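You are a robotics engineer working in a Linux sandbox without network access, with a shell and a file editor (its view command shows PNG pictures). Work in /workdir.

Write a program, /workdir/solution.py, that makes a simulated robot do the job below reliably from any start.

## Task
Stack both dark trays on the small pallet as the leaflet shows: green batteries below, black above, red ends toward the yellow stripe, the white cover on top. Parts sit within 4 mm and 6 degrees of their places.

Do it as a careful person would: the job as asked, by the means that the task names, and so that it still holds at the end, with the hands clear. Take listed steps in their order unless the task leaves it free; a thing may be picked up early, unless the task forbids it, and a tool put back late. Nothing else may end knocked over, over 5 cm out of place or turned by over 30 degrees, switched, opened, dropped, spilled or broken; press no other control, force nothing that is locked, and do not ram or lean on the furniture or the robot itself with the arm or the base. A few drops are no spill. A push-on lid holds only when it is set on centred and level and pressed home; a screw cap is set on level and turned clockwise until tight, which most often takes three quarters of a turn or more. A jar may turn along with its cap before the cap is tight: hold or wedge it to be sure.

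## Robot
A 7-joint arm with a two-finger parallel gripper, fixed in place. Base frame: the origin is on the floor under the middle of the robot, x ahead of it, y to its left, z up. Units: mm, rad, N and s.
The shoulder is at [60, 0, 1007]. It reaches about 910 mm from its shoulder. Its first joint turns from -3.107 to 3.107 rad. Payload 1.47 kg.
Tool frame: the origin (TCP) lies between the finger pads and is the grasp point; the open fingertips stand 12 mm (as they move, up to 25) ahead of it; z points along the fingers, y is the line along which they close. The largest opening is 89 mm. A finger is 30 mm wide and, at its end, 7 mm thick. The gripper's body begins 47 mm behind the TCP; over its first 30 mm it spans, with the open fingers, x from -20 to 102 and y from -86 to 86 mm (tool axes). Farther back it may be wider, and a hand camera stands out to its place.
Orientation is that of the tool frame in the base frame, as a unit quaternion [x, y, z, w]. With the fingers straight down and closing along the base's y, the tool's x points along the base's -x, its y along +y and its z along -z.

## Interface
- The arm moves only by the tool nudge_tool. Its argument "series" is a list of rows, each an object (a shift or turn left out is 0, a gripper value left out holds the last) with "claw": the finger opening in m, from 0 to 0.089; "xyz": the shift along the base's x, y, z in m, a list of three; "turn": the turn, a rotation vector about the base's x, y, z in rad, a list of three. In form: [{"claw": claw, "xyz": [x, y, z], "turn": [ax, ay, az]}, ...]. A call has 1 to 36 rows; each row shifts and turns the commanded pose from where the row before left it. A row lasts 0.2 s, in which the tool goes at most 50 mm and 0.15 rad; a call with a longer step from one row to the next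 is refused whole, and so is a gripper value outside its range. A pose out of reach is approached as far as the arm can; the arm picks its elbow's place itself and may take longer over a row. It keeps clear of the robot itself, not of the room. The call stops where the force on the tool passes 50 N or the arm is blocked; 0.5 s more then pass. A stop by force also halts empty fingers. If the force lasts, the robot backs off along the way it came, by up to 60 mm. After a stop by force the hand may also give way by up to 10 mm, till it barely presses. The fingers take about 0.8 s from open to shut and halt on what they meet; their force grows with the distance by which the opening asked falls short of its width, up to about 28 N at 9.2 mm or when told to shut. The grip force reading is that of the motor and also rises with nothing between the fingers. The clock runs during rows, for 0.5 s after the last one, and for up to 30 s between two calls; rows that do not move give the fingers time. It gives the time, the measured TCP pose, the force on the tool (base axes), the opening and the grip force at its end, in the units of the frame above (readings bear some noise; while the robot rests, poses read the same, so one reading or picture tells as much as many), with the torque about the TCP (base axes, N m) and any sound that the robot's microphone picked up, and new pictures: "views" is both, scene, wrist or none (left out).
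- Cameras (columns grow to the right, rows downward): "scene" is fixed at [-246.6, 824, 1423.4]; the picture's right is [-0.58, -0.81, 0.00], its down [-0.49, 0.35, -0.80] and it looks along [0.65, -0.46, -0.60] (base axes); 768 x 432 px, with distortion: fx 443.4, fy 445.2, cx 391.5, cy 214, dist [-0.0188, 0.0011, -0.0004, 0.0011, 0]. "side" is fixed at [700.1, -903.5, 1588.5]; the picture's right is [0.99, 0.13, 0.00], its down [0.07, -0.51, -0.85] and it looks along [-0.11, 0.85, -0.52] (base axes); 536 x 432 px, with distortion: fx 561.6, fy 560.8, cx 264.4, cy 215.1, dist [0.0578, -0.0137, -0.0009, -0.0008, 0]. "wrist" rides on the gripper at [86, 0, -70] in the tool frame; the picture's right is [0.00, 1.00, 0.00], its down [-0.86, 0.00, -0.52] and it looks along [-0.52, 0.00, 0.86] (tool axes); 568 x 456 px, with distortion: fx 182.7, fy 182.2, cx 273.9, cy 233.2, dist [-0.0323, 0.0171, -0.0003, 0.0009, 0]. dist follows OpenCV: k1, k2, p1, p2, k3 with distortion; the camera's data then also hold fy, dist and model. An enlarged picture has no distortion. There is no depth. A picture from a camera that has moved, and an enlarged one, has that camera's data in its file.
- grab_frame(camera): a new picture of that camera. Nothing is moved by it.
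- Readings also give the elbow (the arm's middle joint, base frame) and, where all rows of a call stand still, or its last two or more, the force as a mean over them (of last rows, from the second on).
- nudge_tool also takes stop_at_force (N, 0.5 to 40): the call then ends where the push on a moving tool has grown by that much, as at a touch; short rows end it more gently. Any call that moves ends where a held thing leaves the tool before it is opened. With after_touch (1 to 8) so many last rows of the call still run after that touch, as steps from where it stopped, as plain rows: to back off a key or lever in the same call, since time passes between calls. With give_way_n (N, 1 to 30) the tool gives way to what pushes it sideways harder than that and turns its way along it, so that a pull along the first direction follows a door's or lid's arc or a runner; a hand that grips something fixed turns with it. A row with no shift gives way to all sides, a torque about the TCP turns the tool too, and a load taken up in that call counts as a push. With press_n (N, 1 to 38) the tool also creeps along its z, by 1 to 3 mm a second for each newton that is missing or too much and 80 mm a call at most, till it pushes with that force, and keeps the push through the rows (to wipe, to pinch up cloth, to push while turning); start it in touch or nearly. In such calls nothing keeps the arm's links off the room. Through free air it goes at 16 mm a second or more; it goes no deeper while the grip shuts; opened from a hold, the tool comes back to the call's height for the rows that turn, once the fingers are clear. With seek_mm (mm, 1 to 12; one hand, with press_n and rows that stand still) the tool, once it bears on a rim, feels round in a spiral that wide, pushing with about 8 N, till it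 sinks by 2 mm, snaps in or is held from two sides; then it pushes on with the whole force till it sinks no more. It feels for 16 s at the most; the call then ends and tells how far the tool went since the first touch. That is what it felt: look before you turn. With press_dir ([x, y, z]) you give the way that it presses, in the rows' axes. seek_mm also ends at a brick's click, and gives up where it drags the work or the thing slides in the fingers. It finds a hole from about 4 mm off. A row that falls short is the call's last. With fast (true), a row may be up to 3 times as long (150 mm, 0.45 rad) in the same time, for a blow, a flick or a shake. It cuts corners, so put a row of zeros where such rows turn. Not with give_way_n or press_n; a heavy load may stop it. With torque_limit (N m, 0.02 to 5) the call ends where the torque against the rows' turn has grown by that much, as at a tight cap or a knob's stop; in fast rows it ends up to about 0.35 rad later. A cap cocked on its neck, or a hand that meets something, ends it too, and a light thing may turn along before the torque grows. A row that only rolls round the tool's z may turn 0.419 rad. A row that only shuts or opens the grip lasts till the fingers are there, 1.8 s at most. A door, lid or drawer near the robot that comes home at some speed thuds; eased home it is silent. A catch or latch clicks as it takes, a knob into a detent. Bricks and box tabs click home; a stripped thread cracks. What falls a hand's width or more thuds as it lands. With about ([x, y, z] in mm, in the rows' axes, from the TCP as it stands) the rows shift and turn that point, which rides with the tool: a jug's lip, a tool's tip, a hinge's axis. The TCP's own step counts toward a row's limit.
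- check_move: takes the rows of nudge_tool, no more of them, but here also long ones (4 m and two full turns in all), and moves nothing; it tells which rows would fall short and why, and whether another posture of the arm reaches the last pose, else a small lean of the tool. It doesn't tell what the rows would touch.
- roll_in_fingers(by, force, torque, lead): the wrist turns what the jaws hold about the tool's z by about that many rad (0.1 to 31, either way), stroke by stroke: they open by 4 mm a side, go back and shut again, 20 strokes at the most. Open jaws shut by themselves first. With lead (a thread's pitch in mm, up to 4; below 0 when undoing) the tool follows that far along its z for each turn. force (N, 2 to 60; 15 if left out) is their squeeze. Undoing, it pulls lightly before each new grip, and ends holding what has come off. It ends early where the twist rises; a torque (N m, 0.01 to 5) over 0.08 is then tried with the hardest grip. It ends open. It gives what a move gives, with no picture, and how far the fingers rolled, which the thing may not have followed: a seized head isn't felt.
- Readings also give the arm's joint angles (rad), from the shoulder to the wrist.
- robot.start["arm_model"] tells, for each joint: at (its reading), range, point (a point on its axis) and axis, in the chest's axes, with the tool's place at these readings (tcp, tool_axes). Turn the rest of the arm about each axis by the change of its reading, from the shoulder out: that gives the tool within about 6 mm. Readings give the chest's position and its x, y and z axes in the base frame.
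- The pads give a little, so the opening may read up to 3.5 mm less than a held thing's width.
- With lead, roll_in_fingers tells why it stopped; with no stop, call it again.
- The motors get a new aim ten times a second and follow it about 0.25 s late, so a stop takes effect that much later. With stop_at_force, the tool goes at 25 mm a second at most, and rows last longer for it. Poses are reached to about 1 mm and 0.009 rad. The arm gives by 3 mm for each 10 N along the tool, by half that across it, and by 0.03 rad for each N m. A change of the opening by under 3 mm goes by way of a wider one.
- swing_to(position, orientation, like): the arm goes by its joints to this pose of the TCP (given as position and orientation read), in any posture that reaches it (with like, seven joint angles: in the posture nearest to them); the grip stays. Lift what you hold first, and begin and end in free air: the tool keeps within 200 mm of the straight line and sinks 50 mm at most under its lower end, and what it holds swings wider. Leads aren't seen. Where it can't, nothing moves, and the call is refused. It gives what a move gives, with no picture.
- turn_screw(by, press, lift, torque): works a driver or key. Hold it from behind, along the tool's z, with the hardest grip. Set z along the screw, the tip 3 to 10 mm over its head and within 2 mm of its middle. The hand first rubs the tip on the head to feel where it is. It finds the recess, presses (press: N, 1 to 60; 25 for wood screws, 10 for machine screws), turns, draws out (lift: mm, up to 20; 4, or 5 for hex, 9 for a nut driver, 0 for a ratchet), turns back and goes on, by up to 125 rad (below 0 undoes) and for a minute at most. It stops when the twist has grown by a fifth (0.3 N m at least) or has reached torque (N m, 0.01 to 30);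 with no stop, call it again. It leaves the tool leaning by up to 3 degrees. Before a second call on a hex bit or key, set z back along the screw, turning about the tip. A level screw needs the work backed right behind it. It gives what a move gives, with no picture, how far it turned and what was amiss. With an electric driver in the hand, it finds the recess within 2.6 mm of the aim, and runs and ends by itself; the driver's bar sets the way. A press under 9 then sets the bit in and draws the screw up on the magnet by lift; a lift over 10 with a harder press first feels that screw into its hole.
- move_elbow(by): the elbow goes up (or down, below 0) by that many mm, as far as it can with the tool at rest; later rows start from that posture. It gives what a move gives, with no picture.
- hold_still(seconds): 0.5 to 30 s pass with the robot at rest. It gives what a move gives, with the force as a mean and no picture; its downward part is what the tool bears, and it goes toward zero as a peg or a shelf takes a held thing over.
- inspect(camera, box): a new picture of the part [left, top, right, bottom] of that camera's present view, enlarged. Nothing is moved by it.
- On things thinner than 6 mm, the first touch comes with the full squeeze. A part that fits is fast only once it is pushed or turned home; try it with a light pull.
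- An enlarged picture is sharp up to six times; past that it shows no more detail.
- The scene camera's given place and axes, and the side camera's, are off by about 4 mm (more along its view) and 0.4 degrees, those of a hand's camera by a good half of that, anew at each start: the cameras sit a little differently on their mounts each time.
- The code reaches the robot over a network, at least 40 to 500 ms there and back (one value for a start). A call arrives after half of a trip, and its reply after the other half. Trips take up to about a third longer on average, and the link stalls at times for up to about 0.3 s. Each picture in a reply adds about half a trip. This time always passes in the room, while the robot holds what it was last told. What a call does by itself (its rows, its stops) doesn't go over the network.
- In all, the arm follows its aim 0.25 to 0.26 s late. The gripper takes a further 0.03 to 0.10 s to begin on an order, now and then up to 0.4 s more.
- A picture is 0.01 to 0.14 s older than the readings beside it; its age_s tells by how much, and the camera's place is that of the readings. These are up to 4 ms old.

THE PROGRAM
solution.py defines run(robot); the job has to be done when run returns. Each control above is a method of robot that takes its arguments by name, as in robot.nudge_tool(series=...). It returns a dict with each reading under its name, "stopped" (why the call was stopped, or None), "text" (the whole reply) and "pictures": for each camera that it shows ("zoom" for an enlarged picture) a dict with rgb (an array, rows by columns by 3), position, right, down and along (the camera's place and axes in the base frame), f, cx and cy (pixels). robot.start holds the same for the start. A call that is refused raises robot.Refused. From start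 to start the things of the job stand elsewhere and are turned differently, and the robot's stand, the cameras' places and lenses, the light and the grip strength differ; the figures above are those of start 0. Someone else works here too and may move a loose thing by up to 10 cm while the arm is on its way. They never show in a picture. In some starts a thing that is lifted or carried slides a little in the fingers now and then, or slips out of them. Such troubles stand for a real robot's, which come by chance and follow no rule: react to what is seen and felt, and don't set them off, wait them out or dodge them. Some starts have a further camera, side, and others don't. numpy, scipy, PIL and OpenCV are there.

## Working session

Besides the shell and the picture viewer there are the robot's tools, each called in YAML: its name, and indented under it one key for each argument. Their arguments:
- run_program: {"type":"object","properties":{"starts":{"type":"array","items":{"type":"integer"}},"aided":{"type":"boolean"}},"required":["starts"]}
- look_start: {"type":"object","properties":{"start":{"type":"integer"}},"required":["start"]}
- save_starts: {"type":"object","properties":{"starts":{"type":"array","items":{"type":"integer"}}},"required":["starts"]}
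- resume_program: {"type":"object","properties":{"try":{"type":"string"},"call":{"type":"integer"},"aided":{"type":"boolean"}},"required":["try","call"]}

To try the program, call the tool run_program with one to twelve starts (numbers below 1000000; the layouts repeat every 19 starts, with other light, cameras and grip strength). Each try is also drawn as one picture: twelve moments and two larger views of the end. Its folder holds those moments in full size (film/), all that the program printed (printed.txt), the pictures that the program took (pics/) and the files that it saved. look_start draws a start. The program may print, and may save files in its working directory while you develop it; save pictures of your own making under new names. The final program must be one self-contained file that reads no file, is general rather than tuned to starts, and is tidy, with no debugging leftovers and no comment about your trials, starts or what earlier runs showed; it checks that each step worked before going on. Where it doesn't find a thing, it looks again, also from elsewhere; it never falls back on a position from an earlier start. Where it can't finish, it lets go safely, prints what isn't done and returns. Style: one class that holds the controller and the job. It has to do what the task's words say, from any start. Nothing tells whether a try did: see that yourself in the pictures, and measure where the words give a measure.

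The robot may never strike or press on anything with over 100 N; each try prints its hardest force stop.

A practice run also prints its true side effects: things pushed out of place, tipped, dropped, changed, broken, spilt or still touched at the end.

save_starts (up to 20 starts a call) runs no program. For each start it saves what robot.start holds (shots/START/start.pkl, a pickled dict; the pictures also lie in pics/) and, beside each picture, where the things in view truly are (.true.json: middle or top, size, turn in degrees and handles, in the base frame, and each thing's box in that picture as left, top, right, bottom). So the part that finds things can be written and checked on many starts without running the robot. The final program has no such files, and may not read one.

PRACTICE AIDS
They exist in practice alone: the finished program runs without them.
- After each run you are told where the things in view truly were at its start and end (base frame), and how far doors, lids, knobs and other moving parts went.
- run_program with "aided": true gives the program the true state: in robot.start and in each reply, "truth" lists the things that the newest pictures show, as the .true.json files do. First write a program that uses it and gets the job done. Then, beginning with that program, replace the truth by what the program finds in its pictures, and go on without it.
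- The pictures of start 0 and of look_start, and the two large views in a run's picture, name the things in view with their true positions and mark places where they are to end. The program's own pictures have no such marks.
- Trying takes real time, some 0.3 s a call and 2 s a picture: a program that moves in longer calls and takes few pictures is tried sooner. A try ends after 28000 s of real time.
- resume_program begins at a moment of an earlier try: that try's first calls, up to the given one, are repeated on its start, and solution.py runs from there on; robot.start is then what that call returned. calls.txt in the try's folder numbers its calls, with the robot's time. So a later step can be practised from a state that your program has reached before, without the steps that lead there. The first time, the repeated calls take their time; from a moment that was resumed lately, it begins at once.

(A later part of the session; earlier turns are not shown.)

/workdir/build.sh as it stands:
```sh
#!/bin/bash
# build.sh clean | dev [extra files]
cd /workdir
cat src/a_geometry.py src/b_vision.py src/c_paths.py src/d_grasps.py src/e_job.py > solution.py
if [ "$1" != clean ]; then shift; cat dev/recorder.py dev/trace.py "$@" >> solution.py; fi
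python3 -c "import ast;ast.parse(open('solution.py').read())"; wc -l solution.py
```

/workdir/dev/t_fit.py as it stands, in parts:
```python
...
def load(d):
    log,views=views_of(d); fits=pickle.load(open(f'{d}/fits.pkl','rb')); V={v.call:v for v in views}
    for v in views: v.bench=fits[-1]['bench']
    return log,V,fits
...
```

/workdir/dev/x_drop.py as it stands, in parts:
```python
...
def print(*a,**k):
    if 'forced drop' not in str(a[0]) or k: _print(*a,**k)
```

```bash
cd /workdir && sed -n 1,330p src/e_job.py
```

```text
# ---------------------------------------------------------------- the controller and the job

COUNTS = {'tray': 2, 'cover': 1, 'green': 4, 'black': 4}
SUPPORT = {'tray': .38, 'cover': .45, 'green': .5, 'black': .5}     # the share of a thing's edges that must show


def slack(shift, lift, tilt, spin):
    """How far a thing at rest may be from its supposed pose (mm and degrees)."""
    return np.array([shift, shift, lift, tilt * DEG, tilt * DEG, spin * DEG])


def rocked(thing):
    """Guesses (pose, leeway, doubt) for a thing whose top is about right, but which may lean sideways beneath it."""
    top = make_pose(place=SHAPES[thing.kind].corners[-1, 2] * Z)
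    return [(thing.pose @ top @ make_pose(turn(lean * DEG * X)) @ inv(top), slack(4, 3, 5, 3), .06 + abs(lean) / 500)
            for lean in (0, 9, -9, 18, -18, 27, -27)]


def without(things, others):
    return [thing for thing in things if not any(thing is other for other in others)]


def first_of(plans):
    return next(filter(None, plans), None)


class TrayStacker:
    """Drives the arm, keeps track of the things on the bench, and builds the stack.

    A step that does not work raises RuntimeError; place() then looks again and tries anew.
    """

    def __init__(self, robot):
        self.robot = robot
        self.note(robot.start)
        self.lens = make_view(robot.start['pictures']['wrist'])
        self.camera = inv(self.tool) @ self.lens.pose
        self.mount = np.eye(4)
        self.bench_colour, self.bench_height = BENCH, 740.0
        self.things, self.pallet, self.held = [], None, None
        self.tried_grasps, self.strokes = [], 0
        self.undone = ['the lower tray', 'the green batteries', 'the upper tray', 'the black batteries', 'the cover']

    # ------------------------------------------------------------ moving

    def note(self, reply):
        self.reply = reply
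        self.tool = make_pose(Rotation.from_quat(reply['orientation']).as_matrix(), reply['position'])

    def grips(self, grasp):
        return max(grasp.width - 4.5, grasp.width / 2) < self.reply['width'] < grasp.width + 3

    def follow(self, poses, **options):
        """Take the tool through the poses. With stop_at_force, tell whether it ended at a touch."""
        poses = [self.tool] + poses
        rows = [{'xyz': ((b[:3, 3] - a[:3, 3]) / 1000).tolist(), 'turn': turn_between(a, b).tolist()}
                for a, b in zip(poses, poses[1:])]
        for start in range(0, len(rows), 36):
            self.note(self.robot.nudge_tool(series=rows[start:start + 36], **options))
            if self.held and not self.grips(self.held.grasp):
                raise RuntimeError('it slipped out of the fingers')
            if self.reply['stopped']:
                if 'stop_at_force' in options:
                    return True
                raise RuntimeError(self.reply['stopped'])
        if norm(self.tool[:3, 3] - poses[-1][:3, 3]) > 15 or norm(turn_between(self.tool, poses[-1])) > 4 * DEG:
            raise RuntimeError('the arm fell short')
        return False

    def move(self, goal, step, **options):
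        poses = [within_reach(pose, 6) for pose in straight(self.tool, goal, step, .06)]
        return self.follow(poses + poses[-1:], **options)

    def creep(self, goal, step=5.0):
        """Move gently and tell whether something stopped the tool; one touch alone may be a jolt of the arm."""
        return self.move(goal, step, stop_at_force=6) and self.move(goal, 2, stop_at_force=6)

    def settle(self, goal):
        """Bring the tool to a near goal as exactly as the arm allows; tells whether something is in the way."""
        for _ in range(4):
            if self.creep(goal):
                return True
            if norm(self.tool[:3, 3] - goal[:3, 3]) < .8 and norm(turn_between(self.tool, goal)) < .5 * DEG:
                break
        return False

    def set_opening(self, opening):
        self.note(self.robot.nudge_tool(series=[{'claw': opening / 1000}]))

    def travel(self, goal):
        """Go to the goal, or as near above it as clears all known things and any battery standing anywhere."""
        start = to_polar(self.tool, -self.reply['joint angles'][6])
        end, step = to_polar(goal, start[3] / 15), 22 if self.held else 32
        heights = height_map(without(self.things, [self.held]), self.bench_height)
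        hand = hand_shape(round(self.reply['width'])).points
        if self.held:
            lines = [polar_line(start, end, step, bow) for bow in product((0, 40, -40, 80), (0, 60, -60, 120, -120))]
            knots = min((self.carrying_way(line, hand, heights) for line in lines), key=lambda way: way.risk).knots
        else:
            knots = arch(polar_line(start, end, step), hand, heights, self.bench_height + 66)
        rise, poses = curved([start, knots[0]], step), curved(knots, 1.3 * step)
        poses = rise + rise[-1:] + poses + [within_reach(from_polar(*knots[-1]))] * 2
        self.follow(poses)

    def carrying_way(self, knots, hand, heights):
        """A line of knots raised as far as the load needs, and the risk in carrying it there.

        The risk grows with height, things beneath and the arm's stretch, and most toward the bench's front edge.
        """
        load = apply(self.held.grip, SHAPES[self.held.kind].points)
        knots[1:-1, 2] = min(knots[[0, -1], 2])
        knots = arch(knots, np.vstack([hand, load]), heights, self.bench_height + 58)
        loads = np.array([apply(within_reach(from_polar(*knot)), load) for knot in knots])
        height = loads[..., 2].min(1) + [heights[map_cells(one)].max() for one in loads] - 2 * self.bench_height
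        forward = -apply(inv(self.pallet.pose), loads.mean(1))[:, 1]
        stretch = np.maximum(knots[:, 0] - 700, 0)
        return Record(knots=knots, risk=(height + 3 * stretch) @ np.maximum(forward / 25, 1))

    def take_posture(self, angle):
        """Swing to a raised pose with the elbow upright and the wrist unwound."""
        pose = from_polar(450, angle, self.bench_height + 340, 0)
        self.note(self.robot.swing_to(position=pose[:3, 3].tolist(), like=[float(angle), 0, 0, 1.9, 0, 1.25, 0],
                                      orientation=Rotation.from_matrix(pose[:3, :3]).as_quat().tolist()))

    def straighten(self):
        """Lift the hand clear of everything and take that posture anew."""
        angle = azimuth(self.tool[:3, 3])
        with suppress(RuntimeError):        # a wound-up arm may not get all the way
            self.move(shifted(self.tool, max(self.bench_height + 290 - self.tool[2, 3], 0) * Z), 25)
            self.travel(from_polar(450, angle, self.bench_height + 340, *to_polar(self.tool)[3:]))
        if self.tool[2, 3] < self.bench_height + 230:
            raise RuntimeError('the hand does not come up')
        self.take_posture(angle)

    def keep_posture(self):
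        """The elbow and the wrist drift round as the arm works."""
        joints = self.reply['joint angles']
        if abs(joints[2]) > 1 or abs(joints[4]) > 1.6 or joints[5] < 0:
            self.straighten()

    # ------------------------------------------------------------ seeing

    def wrist_view(self, picture):
        return make_view(picture, self.mount, (hand_shape(round(self.reply['width']), 3), self.tool), self.bench_colour)

    def look(self):
        return self.wrist_view(self.robot.grab_frame(camera='wrist')['pictures']['wrist'])

    def look_at(self, points):
        """An enlarged view that takes the points in."""
        self.lens.pose = self.tool @ self.camera @ self.mount
        pixels = project(self.lens, points)
        low = pixels.min(0).clip(0, self.lens.size - 60)
        high = pixels.max(0).clip(low + 60, self.lens.size)
        reply = self.robot.inspect(camera='wrist', box=np.r_[low, high].astype(int).tolist())
        return self.wrist_view(reply['pictures']['zoom'])

    def views_round(self, points, distance):
        """Enlarged views of the points from five sides."""
        centre, views = points.mean(0), []
        slant = 30 if radius_of(centre) > 450 else -20
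        for twist, lean, aside in ((90, 0, 50), (0, 0, 120), (0, slant, 0), (0, 0, -120), (-90, 0, -50)):
            axes = fingers_down(azimuth(centre) + twist * DEG) @ turn(lean * DEG * Y)
            self.travel(looking_at(centre - aside * axes[:, 1], axes, distance))
            views.append(self.look_at(points))
        return views

    def overview(self, twist=-90):
        """Wide views along the whole bench."""
        views = []
        for angle in azimuth(middle(self.pallet)) + np.array([36, 14, -8, -30]) * DEG * np.sign(twist):
            self.travel(from_polar(HANDY_RADIUS, angle, self.bench_height + 340, twist * DEG))
            views.append(self.look())
        return views

    def bodies(self, thing=None):
        """The shapes and poses of the known things, or of this thing's neighbours."""
        return [(SHAPES[other.kind], other.pose) for other in self.things
                if not thing or other is not thing and other.kind != 'leaflet' and apart(other, thing) < 260]

    def measure(self, thing, views, leeway, pivot=None):
        """Fit a thing's pose to the views; returns the share of its edges that were found."""
        pivot = make_pose(place=middle(thing)) if pivot is None else pivot
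        thing.pose, support = fit_pose(views, SHAPES[thing.kind], thing.pose, leeway, self.bodies(thing), pivot)
        return support

    def measure_from(self, guesses, thing, views, pivot=None):
        """The same from several guesses (pose, leeway, doubt), keeping the best."""
        fits = []
        for thing.pose, leeway, doubt in guesses:
            fits.append((self.measure(thing, views, leeway, pivot) - doubt, thing.pose))
        support, thing.pose = max(fits, key=lambda fit: fit[0])
        return support

    # ------------------------------------------------------------ knowing where things are

    def pallet_views(self):
        """Views that may show the pallet: the fixed cameras' first, then the hand's from all round."""
        yield from (make_view(picture) for name, picture in self.robot.start['pictures'].items() if name != 'wrist')
        self.take_posture(azimuth(self.tool[:3, 3]))
        for angle in (0, 35, 70, -35, -70):
            self.travel(from_polar(480, angle * DEG, self.bench_height + 340, 0, 0, 15 * DEG))
            yield self.look()

    def find_pallet(self):
        for view in self.pallet_views():
            for _, pose in match_pattern(view, PATTERNS['pallet'], np.r_[SHOULDER[:2], self.bench_height], 850, .75, 1):
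                pallet = Record(kind='pallet', pose=pose, fixed=True)
                self.take_posture(azimuth(pose[:3, 3]))
                self.travel(looking_at(middle(pallet), fingers_down(azimuth(pose[:3, 3])), 290))
                if self.measure(pallet, [self.look_at(outline(pallet, 50))], slack(30, 10, 0, 4)) > .6:
                    self.pallet = pallet
                    self.things.append(pallet)
                    return
        raise RuntimeError('the pallet is nowhere to be seen')

    def find_leaflet(self):
        """The leaflet stands tall behind the pallet, so the paths must know of it."""
        behind, radius = apply(self.pallet.pose, 180 * Y), radius_of(middle(self.pallet)) - 40
        for turned in (0, 12, -12):
            self.travel(from_polar(radius, azimuth(behind) + turned * DEG, self.bench_height + 340, 0, 0, 35 * DEG))
            for _, pose in match_pattern(self.look(), PATTERNS['leaflet'], behind, 240, 1.0, 3):
                self.things = [thing for thing in self.things if thing.kind != 'leaflet']
                self.things.append(Record(kind='leaflet', pose=pose, fixed=True))
                return

    def calibrate(self):
        """View the pallet from several sides to learn its pose, the bench's level and how the camera sits."""
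        views = self.views_round(outline(self.pallet, 35), 245)
        self.pallet.pose, self.mount = fit_mount(views, SHAPES['pallet'], self.pallet.pose)
        self.bench_height = self.pallet.pose[2, 3]
        self.bench_colour = bench_colour(views, self.pallet.pose)

    def loose(self, kind=None):
        return [thing for thing in self.things if not thing.fixed and kind in (None, thing.kind)]

    def missing(self):
        return [kind for kind, count in COUNTS.items() if sum(thing.kind == kind for thing in self.things) < count]

    def forget(self, thing):
        self.things = without(self.things, [thing])

    def stands(self, thing):
        """Whether a thing stands upright on the bench."""
        return thing.pose[2, 2] > np.cos(3 * DEG) and abs(thing.pose[2, 3] - self.bench_height) < 3.5

    def rests(self, thing):
        """Whether a thing touches the bench or something that can bear it, as a drawing on the leaflet does not."""
        return (outline(thing, 0)[:, 2].min() < self.bench_height + 8 or
                any(gap(SHAPES[thing.kind], thing.pose, *body, 8) < 8 for body in self.bodies(thing)))

    def hidden(self, view, place):
        """Whether the pallet, the stack or a fallen thing is between the camera and a place."""
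        eye = view.pose[:3, 3]
        bodies = [(SHAPES[thing.kind], thing.pose) for thing in self.things if thing.fixed or not self.stands(thing)]
        return cast_all(bodies, eye, unit(place - eye)[None])[0] < norm(place - eye)

    def detect(self, view, centre, radius):
        """Sightings of the things that stand on the bench round centre."""
        sightings = []
        for kind in COUNTS:
            for score, pose in match_pattern(view, PATTERNS[kind], np.r_[centre[:2], self.bench_height], radius, .7):
                thing = Record(kind=kind, pose=pose, fixed=False)
                if not self.hidden(view, middle(thing)):
                    thing.pose, support = fit_pose([view], SHAPES[kind], pose, slack(8, .5, 0, 5))
                    thing.quality = score + support
                    if support > .35 and thing.quality > 1.22:
                        sightings.append(thing)
        return sightings

    def learn(self, sightings):
        """Each sighting is a known thing in its old place, a missing one, or one that has been moved."""
        unseen = [thing for thing in self.loose() if self.stands(thing)]
        seen = [thing for thing in self.things if thing.fixed or not self.stands(thing)]
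        known = [any(same_place(thing, sighting) for thing in unseen) for sighting in sightings]
        for _, sighting in sorted(zip(known, sightings), key=lambda pair: (-pair[0], -pair[1].quality)):
            if any(same_place(thing, sighting) for thing in seen):
                continue
            nearest = min((thing for thing in unseen if thing.kind == sighting.kind),
                          key=lambda thing: apart(thing, sighting), default=None)
            if sighting.kind in self.missing() and not (nearest and same_place(nearest, sighting)):
                self.things.append(sighting)
            elif nearest and apart(nearest, sighting) < 140:
                nearest.pose = sighting.pose
                unseen = without(unseen, [nearest])
            seen.append(sighting)

    def survey(self, twist):
        self.learn([sighting for view in self.overview(twist) for sighting in self.detect(view, view.pose[:3, 3], 450)])

    def locate(self, views, centre):
        """The missing thing that best explains what is new in the views, if there is one."""
        found = []
        for kind in self.missing():
            for score, pose in likely_poses(views, self.bodies(), kind, centre):
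                thing = Record(kind=kind, pose=pose, fixed=False)
                if score > .08:
                    for size in (7, 4, 2):
                        support = self.measure(thing, views, slack(size, size, 2 * size, 1.5 * size))
                    known = any(same_place(other, thing) for other in self.things)
                    if support > SUPPORT[kind] and not known and self.rests(thing):
                        found.append((score + support, thing))
        if not found:
            return None
        thing = max(found, key=lambda pair: pair[0])[1]
        self.measure_from(rocked(thing), thing, views)
        return thing

    def search(self, place):
        """Look at a place from all sides: measure what is there anew, and find missing things however they lie."""
        centre = np.r_[place[:2], self.bench_height]
        near = [thing for thing in self.things if thing.kind != 'leaflet' and norm((middle(thing) - place)[:2]) < 160]
        top = max([60] + [outline(thing, 0)[:, 2].max() - centre[2] + 30 for thing in near])
        self.keep_posture()
        views = self.views_round(np.array([centre + 160 * toward(angle * DEG) + height * Z for angle, height
                                           in product(range(0, 360, 45), (0, top))]), SEARCH_DISTANCE)
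        for thing in near:
            guesses = [(thing.pose, slack(4, .5, 0, 3), 0)] + rocked(thing)
            if not thing.fixed and self.measure_from(guesses, thing, views) < SUPPORT[thing.kind]:
                self.forget(thing)
        while self.missing():
            thing = self.locate(views, centre)
            if not thing:
                break
            self.things.append(thing)

    def search_from(self, place, most):
        """Search the bench, spot by spot outward from a place, till nothing is missing."""
        spots = apply(self.pallet.pose, [(x, y, 0) for x, y in product(range(-480, 481, 240), (-200, 0))])
        for spot in sorted(spots, key=lambda spot: norm(spot[:2] - place[:2]))[:most]:
```

```bash
cd /workdir && sed -n 330,650p src/e_job.py
```

```text
        for spot in sorted(spots, key=lambda spot: norm(spot[:2] - place[:2]))[:most]:
            if self.missing():
                self.search(spot)

    # ------------------------------------------------------------ choosing what to do

    def hand_room(self, thing, pose, grasp):
        """The least gap round the hand as it comes down to a grasp on a thing at this pose."""
        hand, tool = hand_shape(round(grasp.opening)), within_reach(pose @ grasp.pose)
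        room = min(8, apply(tool, hand_shape(round(grasp.width)).points)[:, 2].min() - self.bench_height)
        for rise in (0, 20, 45, 80):
            if room > 1:
                room = clearance(hand, within_reach(shifted(tool, rise * way_out(tool))), self.things, thing, room)
        return room if room <= 1 or gap(hand, grasp.pose, SHAPES[thing.kind], np.eye(4), 2) > .5 else 0.0

    def grasp_options(self, thing):
        """The grasps that the arm can reach on a thing; the things nearest to the pallet are the cheapest."""
        for grasp in GRASPS[thing.kind]:
            exact = thing.pose @ grasp.pose
            if thing.pose[2, :3] @ grasp.up > .5 and -exact[2, 2] > STEEPEST:
                tool = within_reach(exact)
                askew = norm(turn_between(exact, tool))
                if askew <= grasp.give and can_hold(tool):
                    cost = grasp.cost + 20 * askew + strain(tool) + apart(thing, self.pallet) / 200
                    cost += sum(grasp is other for other in self.tried_grasps)
                    yield Record(thing=thing, grasp=grasp, tool=tool, cost=cost)

    def plan(self, things, goals):
        """The best way to bring one of the things to one of the goals, or None."""
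        best, options = None, [option for thing in things for option in self.grasp_options(thing)]
        for option in sorted(options, key=lambda option: option.cost):
            if best and option.cost >= best.cost:
                break
            thing, grasp = option.thing, option.grasp
            ends = [(strain(goal @ grasp.pose), goal) for goal in goals if can_hold(goal @ grasp.pose)]
            room = self.hand_room(thing, thing.pose, grasp) if ends else 0
            for cost, goal in sorted(ends, key=lambda end: end[0])[:12 if room > 1 else 0]:
                if (can_carry(option.tool, goal @ grasp.pose) and self.hand_room(thing, goal, grasp) > 1 and
                        clearance(SHAPES[thing.kind], goal, self.loose(), thing, 3) > 2):
                    option.cost, option.goal, option.goals = option.cost + cost + (8 - room) / 2, goal, goals
                    best = option if not best or option.cost < best.cost else best
                    break
        return best

    def plan_stroke(self, thing, top, shift):
        """A way to press the shut fingertips on a point of a thing and draw them along, or None."""
        far = max(top, top + shift, key=radius_of)
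        across = wrap(2 * (heading(shift) - azimuth(top)) + np.pi) / 2
        for twist in across + np.array([0, 45, -45, 90, -90]) * DEG:
            tool = touching(top, within_reach(make_pose(fingers_down(azimuth(top) + twist), far))[:3, :3])
            if (gap(hand_shape(0), shifted(tool, 15 * Z), SHAPES[thing.kind], thing.pose, 3) > 2 and
                    all(clearance(hand_shape(0), shifted(tool, share * shift), self.things, thing, 3) > 2
                        for share in np.linspace(0, 1, 7))):
                return Record(thing=thing, grasp=None, tool=tool, shift=shift)
        return None

    def plan_drag(self, thing, views):
        """A way to slide a thing that lies flat to a bare place nearby, within easy reach or well toward it."""
        top = middle(thing) + extent(thing, Z) * Z
        for place in bare_places(views, np.r_[top[:2], self.bench_height], 130, 35, 12):
            shift = np.r_[(place - top)[:2], 0]
            way = [shifted(thing.pose, share * shift) for share in np.linspace(1 / 6, 1, 6)]
            if (radius_of(place) < max(radius_of(top) - 40, 700) and
                    extent(thing, unit(shift)) > .7 * extent(thing, Z) and
                    all(clearance(SHAPES[thing.kind], pose, self.things, thing, 1) > .5 for pose in way)):
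                plan = self.plan_stroke(thing, top, shift)
                if plan:
                    return plan
        return None

    def plan_tipping(self, thing):
        """A way to draw the top of a leaning thing toward its foot, so that it comes to stand or to lie flat."""
        if abs(thing.pose[2, :3]).max() > np.cos(6 * DEG):
            return None
        points = apply(thing.pose, SHAPES[thing.kind].points)
        top, foot = farthest(points, Z), farthest(points, -Z)
        axis = min(thing.pose[:3, :3].T, key=lambda axis: abs(axis[2]))
        way = unit(np.cross(axis, Z))
        return self.plan_stroke(thing, top, 30 * np.sign(way @ (foot - top)) * way)

    def plan_aside(self, things, views):
        """A way to put one of the things on a bare place: upright, else on its end or its side, else by dragging."""
        for faces, thing in product(([Z], [X, -X], [Y, -Y]), things):
            room = norm(SHAPES[thing.kind].corners[-1, :2]) + 30
            plan = self.plan([thing], [pose for place in bare_places(views, self.pallet.pose[:3, 3], 600, room, 4)
                                       for up in faces for pose in resting_poses(thing.kind, place, up)])
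            if plan:
                return plan
        return first_of(self.plan_drag(thing, views) for thing in things)

    def plan_freeing(self, things, views):
        """For things that cannot be gripped: tip one, or, where that has not helped, take a neighbour away."""
        tipping = first_of(self.plan_tipping(thing) for thing in things)
        if tipping and self.strokes < 2:
            return tipping
        self.strokes = 0
        neighbours = [other for other in without(self.loose(), things)
                      if clearance(SHAPES[other.kind], other.pose, things, None, 60) < 60]
        neighbours.sort(key=lambda other: min(apart(other, thing) for thing in things))
        return self.plan_aside(neighbours, views) or tipping

    def plan_any(self, things, kind, slots):
        """A move that brings one of the things on. What cannot go straight into a slot goes aside."""
        plan = first_of(self.plan([thing for thing in things if thing.kind == kind], goals) for goals in slots)
        if plan:
            return plan
        views = self.overview()
        return self.plan_aside(things, views) or self.plan_freeing(things, views)

    def next_move(self, kind, slots, seated):
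        """Fallen things go first, then those of this kind that stand on the bench."""
        fallen = [thing for thing in without(self.loose(), seated) if not self.stands(thing)]
        standing = [thing for thing in self.loose(kind) if self.stands(thing)]
        return first_of(self.plan_any(things, kind, slots) for things in (fallen, standing) if things)

    # ------------------------------------------------------------ handling

    def approach(self, plan):
        """Look at the planned thing from above and bring the fingers over it; returns the plan as it then stands."""
        thing = plan.thing
        if self.stands(thing):
            leaflets = [other for other in self.things if other.kind == 'leaflet']
            if clearance(hand_shape(WIDE_OPEN), plan.tool, leaflets, None, 90) < 90:
                self.find_leaflet()
            self.travel(viewpoint(thing, plan.tool))
            self.learn(self.detect(self.look(), middle(thing), 200))
            plan = self.plan([thing], plan.goals)
            if not plan:
                raise RuntimeError('there is no longer room to grip it')
        above = shifted(plan.tool, 50 * way_out(plan.tool))
        self.travel(above)
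        self.set_opening(plan.grasp.opening)
        if self.creep(above):
            raise RuntimeError('something is in the way')
        return plan

    def pick(self, plan):
        thing, grasp, supposed = plan.thing, plan.grasp, middle(plan.thing)
        support = self.measure(thing, [self.look_at(outline(thing, 10))], slack(5, .5, 0, 3))
        if support < SUPPORT[thing.kind] or norm(middle(thing) - supposed) > 9:
            raise RuntimeError('it is no longer where it was seen')
        tool = within_reach(thing.pose @ grasp.pose)
        self.settle(shifted(tool, 36 * way_out(tool)))
        if self.creep(tool, 3) and norm(self.tool[:3, 3] - tool[:3, 3]) > 4:
            raise RuntimeError('the fingers landed on something')
        self.set_opening(0)
        if not self.grips(grasp):
            raise RuntimeError('the fingers did not close on it')
        thing.grasp, thing.grip, thing.taken_at = grasp, inv(grasp.pose), self.tool
        self.held = thing
        self.move(shifted(self.tool, 20 * Z), 7)

    def see_grip(self):
        """See how the held thing sits in the fingers; it may have slid down or swung between them."""
        thing, closing, down = self.held, self.tool[:3, 1], -way_out(self.tool)
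        thing.pose = self.tool @ thing.grip
        pivot = make_pose(np.c_[np.cross(closing, down), closing, down], apply(self.tool, 15 * Z))
        guesses = [(shifted(thing.pose, 6 * down), np.r_[12, 1.5, 12, 2 * DEG, 15 * DEG, DEG], .1)]
        guesses += [(shifted(thing.pose, slid * down), np.r_[2, 1.5, 4, 2 * DEG, swing * DEG, DEG],
                     .02 * (slid > 0) + swing / 80) for slid, swing in product((0, 6, 12, 18), (.3, 5))]
        if self.measure_from(guesses, thing, [self.look_at(outline(thing, 20))], pivot) < SUPPORT[thing.kind]:
            raise RuntimeError('it sits in the fingers in no known way')
        thing.grip = inv(self.tool) @ thing.pose

    def set_down(self, goal):
        """Lower the held thing into its place; where it lands on a rim, lift it and aim again."""
        thing, entry = self.held, ENTRY[self.held.kind]
        self.travel(goal @ inv(thing.grip))
        self.creep(shifted(goal @ inv(thing.grip), (entry + 12) * Z))
        for aside in (0 * X, 0 * X, 1.5 * Y, -1.5 * Y, 1.5 * X, -1.5 * X):
            self.see_grip()
            tool = goal @ level_pose(aside) @ inv(thing.grip)
            self.settle(shifted(tool, (entry + 5) * Z))
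            self.creep(shifted(tool, -8 * Z), 2)
            height = self.tool[2, 3] - tool[2, 3]
            if height < entry / 2 - 1:
                self.settle(shifted(tool, (height + 1.5) * Z))
                return self.let_go()
            self.move(shifted(self.tool, 12 * Z), 4)
        raise RuntimeError('it does not go into its place')

    def stroke(self, plan):
        """Press the shut fingertips on a thing, draw them along, and look where that has left it."""
        self.strokes += 1
        self.travel(shifted(plan.tool, 50 * Z))
        self.set_opening(0)
        self.creep(shifted(plan.tool, 12 * Z))
        if not self.creep(shifted(plan.tool, -25 * Z), 2) or self.tool[2, 3] > plan.tool[2, 3] + 18:
            raise RuntimeError('the fingertips did not find its top')
        poses = [self.tool] * 4 + straight(self.tool, shifted(self.tool, plan.shift), 4)
        self.follow(poses, press_n=10, press_dir=[0, 0, -1])
        plan.thing.pose = shifted(plan.thing.pose, plan.shift)
        self.move(shifted(self.tool, 30 * Z), 7)
        self.recover(plan.thing)

    def let_go(self):
        """Open the fingers a little and draw them out."""
        thing, self.held = self.held, None
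        if thing:
            thing.pose = self.tool @ thing.grip
        self.set_opening(min(self.reply['width'] + 8, WIDE_OPEN))
        self.move(shifted(self.tool, 50 * way_out(self.tool)), 9)

    def put_back(self):
        """Empty the hand, returning what it still holds to where it came from."""
        if self.held and self.grips(self.held.grasp):
            self.travel(shifted(self.held.taken_at, 90 * Z))
            self.creep(shifted(self.held.taken_at, -10 * Z), 3)
        self.let_go()

    def check(self, thing, goal):
        """Measure from two sides where a thing that was just put down has come to rest."""
        views, tool = [], self.tool
        for aside in (-65, 65):
            self.travel(viewpoint(thing, tool, aside))
            if not views:
                self.set_opening(WIDE_OPEN)
            views.append(self.look_at(outline(thing, 10)))
        guesses = [(thing.pose, slack(4, 4, 3, 3), .02), (goal, slack(3, 1.5, .5, 2), 0)]
        if self.measure_from(guesses, thing, views) < SUPPORT[thing.kind]:
            raise RuntimeError('it is not where it was put')

    def recover(self, thing):
        """After a step that failed: free the hand, straighten the arm and look for the thing again."""
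        self.put_back()
        self.forget(thing)
        self.straighten()
        self.set_opening(WIDE_OPEN)
        self.find_leaflet()
        self.search(middle(thing))
        self.search_from(middle(thing), 3)

    # ------------------------------------------------------------ the job

    def carry_out(self, plan):
        if not plan.grasp:
            return self.stroke(plan)
        plan = self.approach(plan)
        self.tried_grasps.append(plan.grasp)
        self.pick(plan)
        self.set_down(plan.goal)
        self.check(plan.thing, plan.goal)

    def place(self, kind, slots, count):
        """Work till so many things of this kind are seen to sit in slots, and return them."""
        lost, twists = None, [90, -90]
        self.tried_grasps, self.strokes = [], 0
        for attempt in range(24):
            try:
                if lost:
                    self.recover(lost)
                    lost = None
                limit = 3 if attempt < 3 else 4
                seated = [thing for thing in self.loose(kind) if any(is_at(thing, goals, limit) for goals in slots)]
                if len(seated) >= count:
                    return seated
                free = [goals for goals in slots if not any(is_at(thing, goals, limit) for thing in seated)]
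                self.keep_posture()
                plan = self.next_move(kind, free, seated)
                if plan:
                    lost = plan.thing
                    self.carry_out(plan)
                    lost = None
                elif twists:
                    self.survey(twists.pop(0))
                    self.search_from(middle(self.pallet), 10)
                else:
                    break
            except (RuntimeError, self.robot.Refused) as setback:
                print(f'Setback with {self.undone[0]}: {setback}')
        raise RuntimeError(f'{self.undone[0]} could not be found or put in place')

    def fill(self, kind, slots):
        """Fill the slots, each a list of goals; what then sits in them is not touched again."""
        for count in range(1, len(slots) + 1):
            seated = self.place(kind, slots, count)
        for thing in seated:
            thing.fixed = True
        self.undone.pop(0)
        return seated

    def stack(self):
        self.find_pallet()
        self.calibrate()
        self.find_leaflet()
        self.survey(-90)
        if self.missing():
            self.survey(90)
        seat = nominal = shifted(self.pallet.pose, DECK_HEIGHT * Z)
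        for colour in ('green', 'black'):
            tray = self.fill('tray', [both_ways(seat)])[0]
            yaw = heading(nominal[:3, 0])
            yaw += wrap(2 * (heading(tray.pose[:3, 0]) - yaw)) / 2
            seat = level_pose(np.r_[tray.pose[:2, 3], nominal[2, 3]], yaw)
            self.fill(colour, [[seat @ level_pose((x, 0, POCKET_FLOOR), np.pi / 2)] for x in POCKETS])
            nominal = shifted(nominal, TRAY_PITCH * Z)
            seat = shifted(nominal, np.r_[seat[:2, 3] - nominal[:2, 3], 0] / 2)
        self.fill('cover', [both_ways(seat)])

    def withdraw(self):
        """Leave the hand empty and well above everything."""
        if self.held:
            self.put_back()
        self.move(shifted(self.tool, max(self.bench_height + 330 - self.tool[2, 3], 0) * Z), 25)

    def work(self):
        for step in (self.stack, self.withdraw):
            try:
                step()
            except (RuntimeError, self.robot.Refused) as failure:
                print(f'Stopped: {failure}.')
        print('Not done: ' + ', '.join(self.undone) + '.' if self.undone else 'The stack is complete.')


def run(robot):
    TrayStacker(robot).work()
```

```bash
cd /workdir && export OMP_NUM_THREADS=1 && ./build.sh clean && awk 'length>120' solution.py; python3 -c "import solution; print('import ok')"; python3 -m pyflakes solution.py 2>&1 | head; grep -n -i -E "open\(|pickle|truth|imwrite|np\.save|trace|debug|TODO|start [0-9]" solution.py; python3 - <<'E'
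import ast,re
src=open('solution.py').read()
t=ast.parse(src)
names=[]
for n in ast.walk(t):
    if isinstance(n,(ast.FunctionDef,ast.ClassDef)): names.append(n.name)
for n in t.body:
    if isinstance(n,ast.Assign):
        for tg in n.targets:
            for m in ast.walk(tg):
                if isinstance(m,ast.Name): names.append(m.id)
for n in names:
    c=len(re.findall(r'\b'+n+r'\b',src))
    if c<2: print('unused',n)
# unused args
for n in ast.walk(t):
    if isinstance(n,ast.FunctionDef):
        used={m.id for m in ast.walk(n) if isinstance(m,ast.Name)}
        for a in n.args.args:
            if a.arg not in used and a.arg!='self': print('unused arg',n.name,a.arg)
E
ls runs | tail -30; ls runs/019_start122
```

```text
1583 solution.py
import ok
python3.13: No module named pyflakes
unused run
unused __init__
017_start27
017_start28
017_start30
017_start31
017_start35
017_start37
018_start110
018_start111
018_start112
018_start113
018_start114
018_start115
018_start116
018_start117
018_start118
018_start119
018_start120
018_start121
019_start122
019_start123
019_start124
019_start125
019_start126
019_start127
019_start128
019_start129
019_start130
019_start131
019_start132
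019_start135
cal.pkl
calls.txt
film
film.png
fits.pkl
locs.pkl
log.pkl
pics
printed.txt
solution.py
trace.txt
```

```bash
cd /workdir && cat dev/story.sh; for r in runs/019_*; do echo "== $r"; grep -E "Setback|Stopped|Not done|complete" $r/printed.txt; tail -1 $r/calls.txt | cut -c1-100; done
```

```text
#!/bin/bash
grep -E '!!|##|locate|aside|SEATED|forget' runs/$1/trace.txt | sed -E 's/\| clock.*//; s/ +/ /g; s/SEATED ([a-z]+) d.*/ok \1/; s/\([0-9.]+s\)//; s/missing //; s/\| w.*//' | awk '{k=$0; sub(/^\[[^]]*\]/,"",k); if(k!=p) print; p=k}' | cut -c1-150
== runs/019_start122
Setback with the green batteries: it slipped out of the fingers
The stack is complete.
374 730.8 s nudge_tool
== runs/019_start123
The stack is complete.
340 648.9 s nudge_tool
== runs/019_start124
Setback with the green batteries: it slipped out of the fingers
The stack is complete.
347 813.5 s nudge_tool
== runs/019_start125
Setback with the lower tray: it is no longer where it was seen
The stack is complete.
349 810.3 s nudge_tool
== runs/019_start126
The stack is complete.
314 626.3 s nudge_tool
== runs/019_start127
Setback with the black batteries: it slipped out of the fingers
Setback with the black batteries: it slipped out of the fingers
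The stack is complete.
494 956.5 s nudge_tool
== runs/019_start128
Setback with the green batteries: it slipped out of the fingers
The stack is complete.
424 886.1 s nudge_tool
== runs/019_start129
Setback with the green batteries: it slipped out of the fingers
Setback with the green batteries: it slipped out of the fingers
The stack is complete.
399 767.1 s nudge_tool
== runs/019_start130
The stack is complete.
342 727.5 s nudge_tool
== runs/019_start131
The stack is complete.
330 606.3 s nudge_tool
== runs/019_start132
Setback with the black batteries: it slipped out of the fingers
The stack is complete.
426 874.1 s nudge_tool
== runs/019_start135
The stack is complete.
326 634.6 s nudge_tool
```

```bash
cd /workdir && ls shots | head -30; f=$(ls shots/*/pics/*scene*.true.json shots/*/*scene*.true.json 2>/dev/null | head -1); echo $f; python3 -c "
import json,sys
d=json.load(open('$f'))
for t in (d if isinstance(d,list) else d.get('things',d)): print(t)
" | cut -c1-300; cat dev/recorder.py | head -60; ls runs | cut -d_ -f1 | sort | uniq -c
```

```text
0
1
10
11
12
13
14
15
16
17
18
2
3
4
5
6
7
8
9
shots/0/pics/000_scene.true.json
{'name': 'dark pocket tray', 'centre': [341.0, 678.0, 780.0], 'size': [220.0, 130.0, 81.0], 'yaw': 97.0, 'tilt': 0, 'foot_top_z': [740.0, 821.0], 'box': [198, 246, 343, 372]}
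{'name': 'slim green battery', 'centre': [301.0, 374.0, 769.0], 'size': [96.0, 25.0, 58.0], 'yaw': 130.0, 'tilt': 0, 'foot_top_z': [740.0, 798.0], 'box': [404, 234, 425, 283]}
{'name': 'slim green battery', 'centre': [129.0, 621.0, 769.0], 'size': [96.0, 25.0, 58.0], 'yaw': 27.0, 'tilt': 0, 'foot_top_z': [740.0, 798.0], 'box': [330, 350, 388, 402]}
{'name': 'slim green battery', 'centre': [233.0, 489.0, 769.0], 'size': [96.0, 25.0, 58.0], 'yaw': 135.0, 'tilt': 0, 'foot_top_z': [740.0, 798.0], 'box': [377, 273, 399, 331]}
{'name': 'slim green battery', 'centre': [359.0, 441.0, 769.0], 'size': [96.0, 25.0, 58.0], 'yaw': 136.0, 'tilt': 0, 'foot_top_z': [740.0, 798.0], 'box': [363, 232, 383, 281]}
{'name': 'dark pocket tray', 'centre': [856.0, 78.0, 780.0], 'size': [220.0, 130.0, 81.0], 'yaw': -111.0, 'tilt': 0, 'foot_top_z': [740.0, 821.0], 'box': [346, 103, 422, 147]}
{'name': 'slim black battery', 'centre': [618.0, 110.0, 769.0], 'size': [96.0, 25.0, 58.0], 'yaw': -102.0, 'tilt': 0, 'foot_top_z': [740.0, 798.0], 'box': [403, 150, 437, 175]}
{'name': 'slim black battery', 'centre': [716.0, 223.0, 769.0], 'size': [96.0, 25.0, 58.0], 'yaw': -159.0, 'tilt': 0, 'foot_top_z': [740.0, 798.0], 'box': [353, 145, 384, 170]}
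{'name': 'slim black battery', 'centre': [722.0, -25.0, 769.0], 'size': [96.0, 25.0, 58.0], 'yaw': -37.0, 'tilt': 0, 'foot_top_z': [740.0, 798.0], 'box': [428, 121, 438, 150]}
{'name': 'slim black battery', 'centre': [578.0, 36.0, 769.0], 'size': [96.0, 25.0, 58.0], 'yaw': 136.0, 'tilt': 0, 'foot_top_z': [740.0, 798.0], 'box': [442, 144, 454, 177]}
{'name': 'stack cover', 'centre': [468.0, 211.0, 759.0], 'size': [220.0, 130.0, 38.0], 'yaw': -50.0, 'tilt': 0, 'foot_top_z': [740.0, 778.0], 'box': [389, 177, 456, 234]}
import pickle
class Recorder:
    def __init__(s,robot):
        s._r=robot; s.start=robot.start; s.Refused=robot.Refused; s.log=[('start',{},s._strip(robot.start))]
    def _strip(s,o):
        o=dict(o); o['pictures']={k:{a:b for a,b in p.items() if a!='rgb'} for k,p in o.get('pictures',{}).items()}; return o
    def __getattr__(s,name):
        f=getattr(s._r,name)
        def g(**k):
            try: o=f(**k)
            except s.Refused as e:
                s.log.append((name,k,{'refused':str(e),'pictures':{}})); raise
            s.log.append((name,k,s._strip(o)))
            if len(s.log)%25==0: s.save()
            return o
        return g
    def save(s): pickle.dump(s.log,open('log.pkl','wb'))
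      6 011
      1 012
      8 013
     10 014
     10 015
      1 016
     10 017
     12 018
     12 019
```

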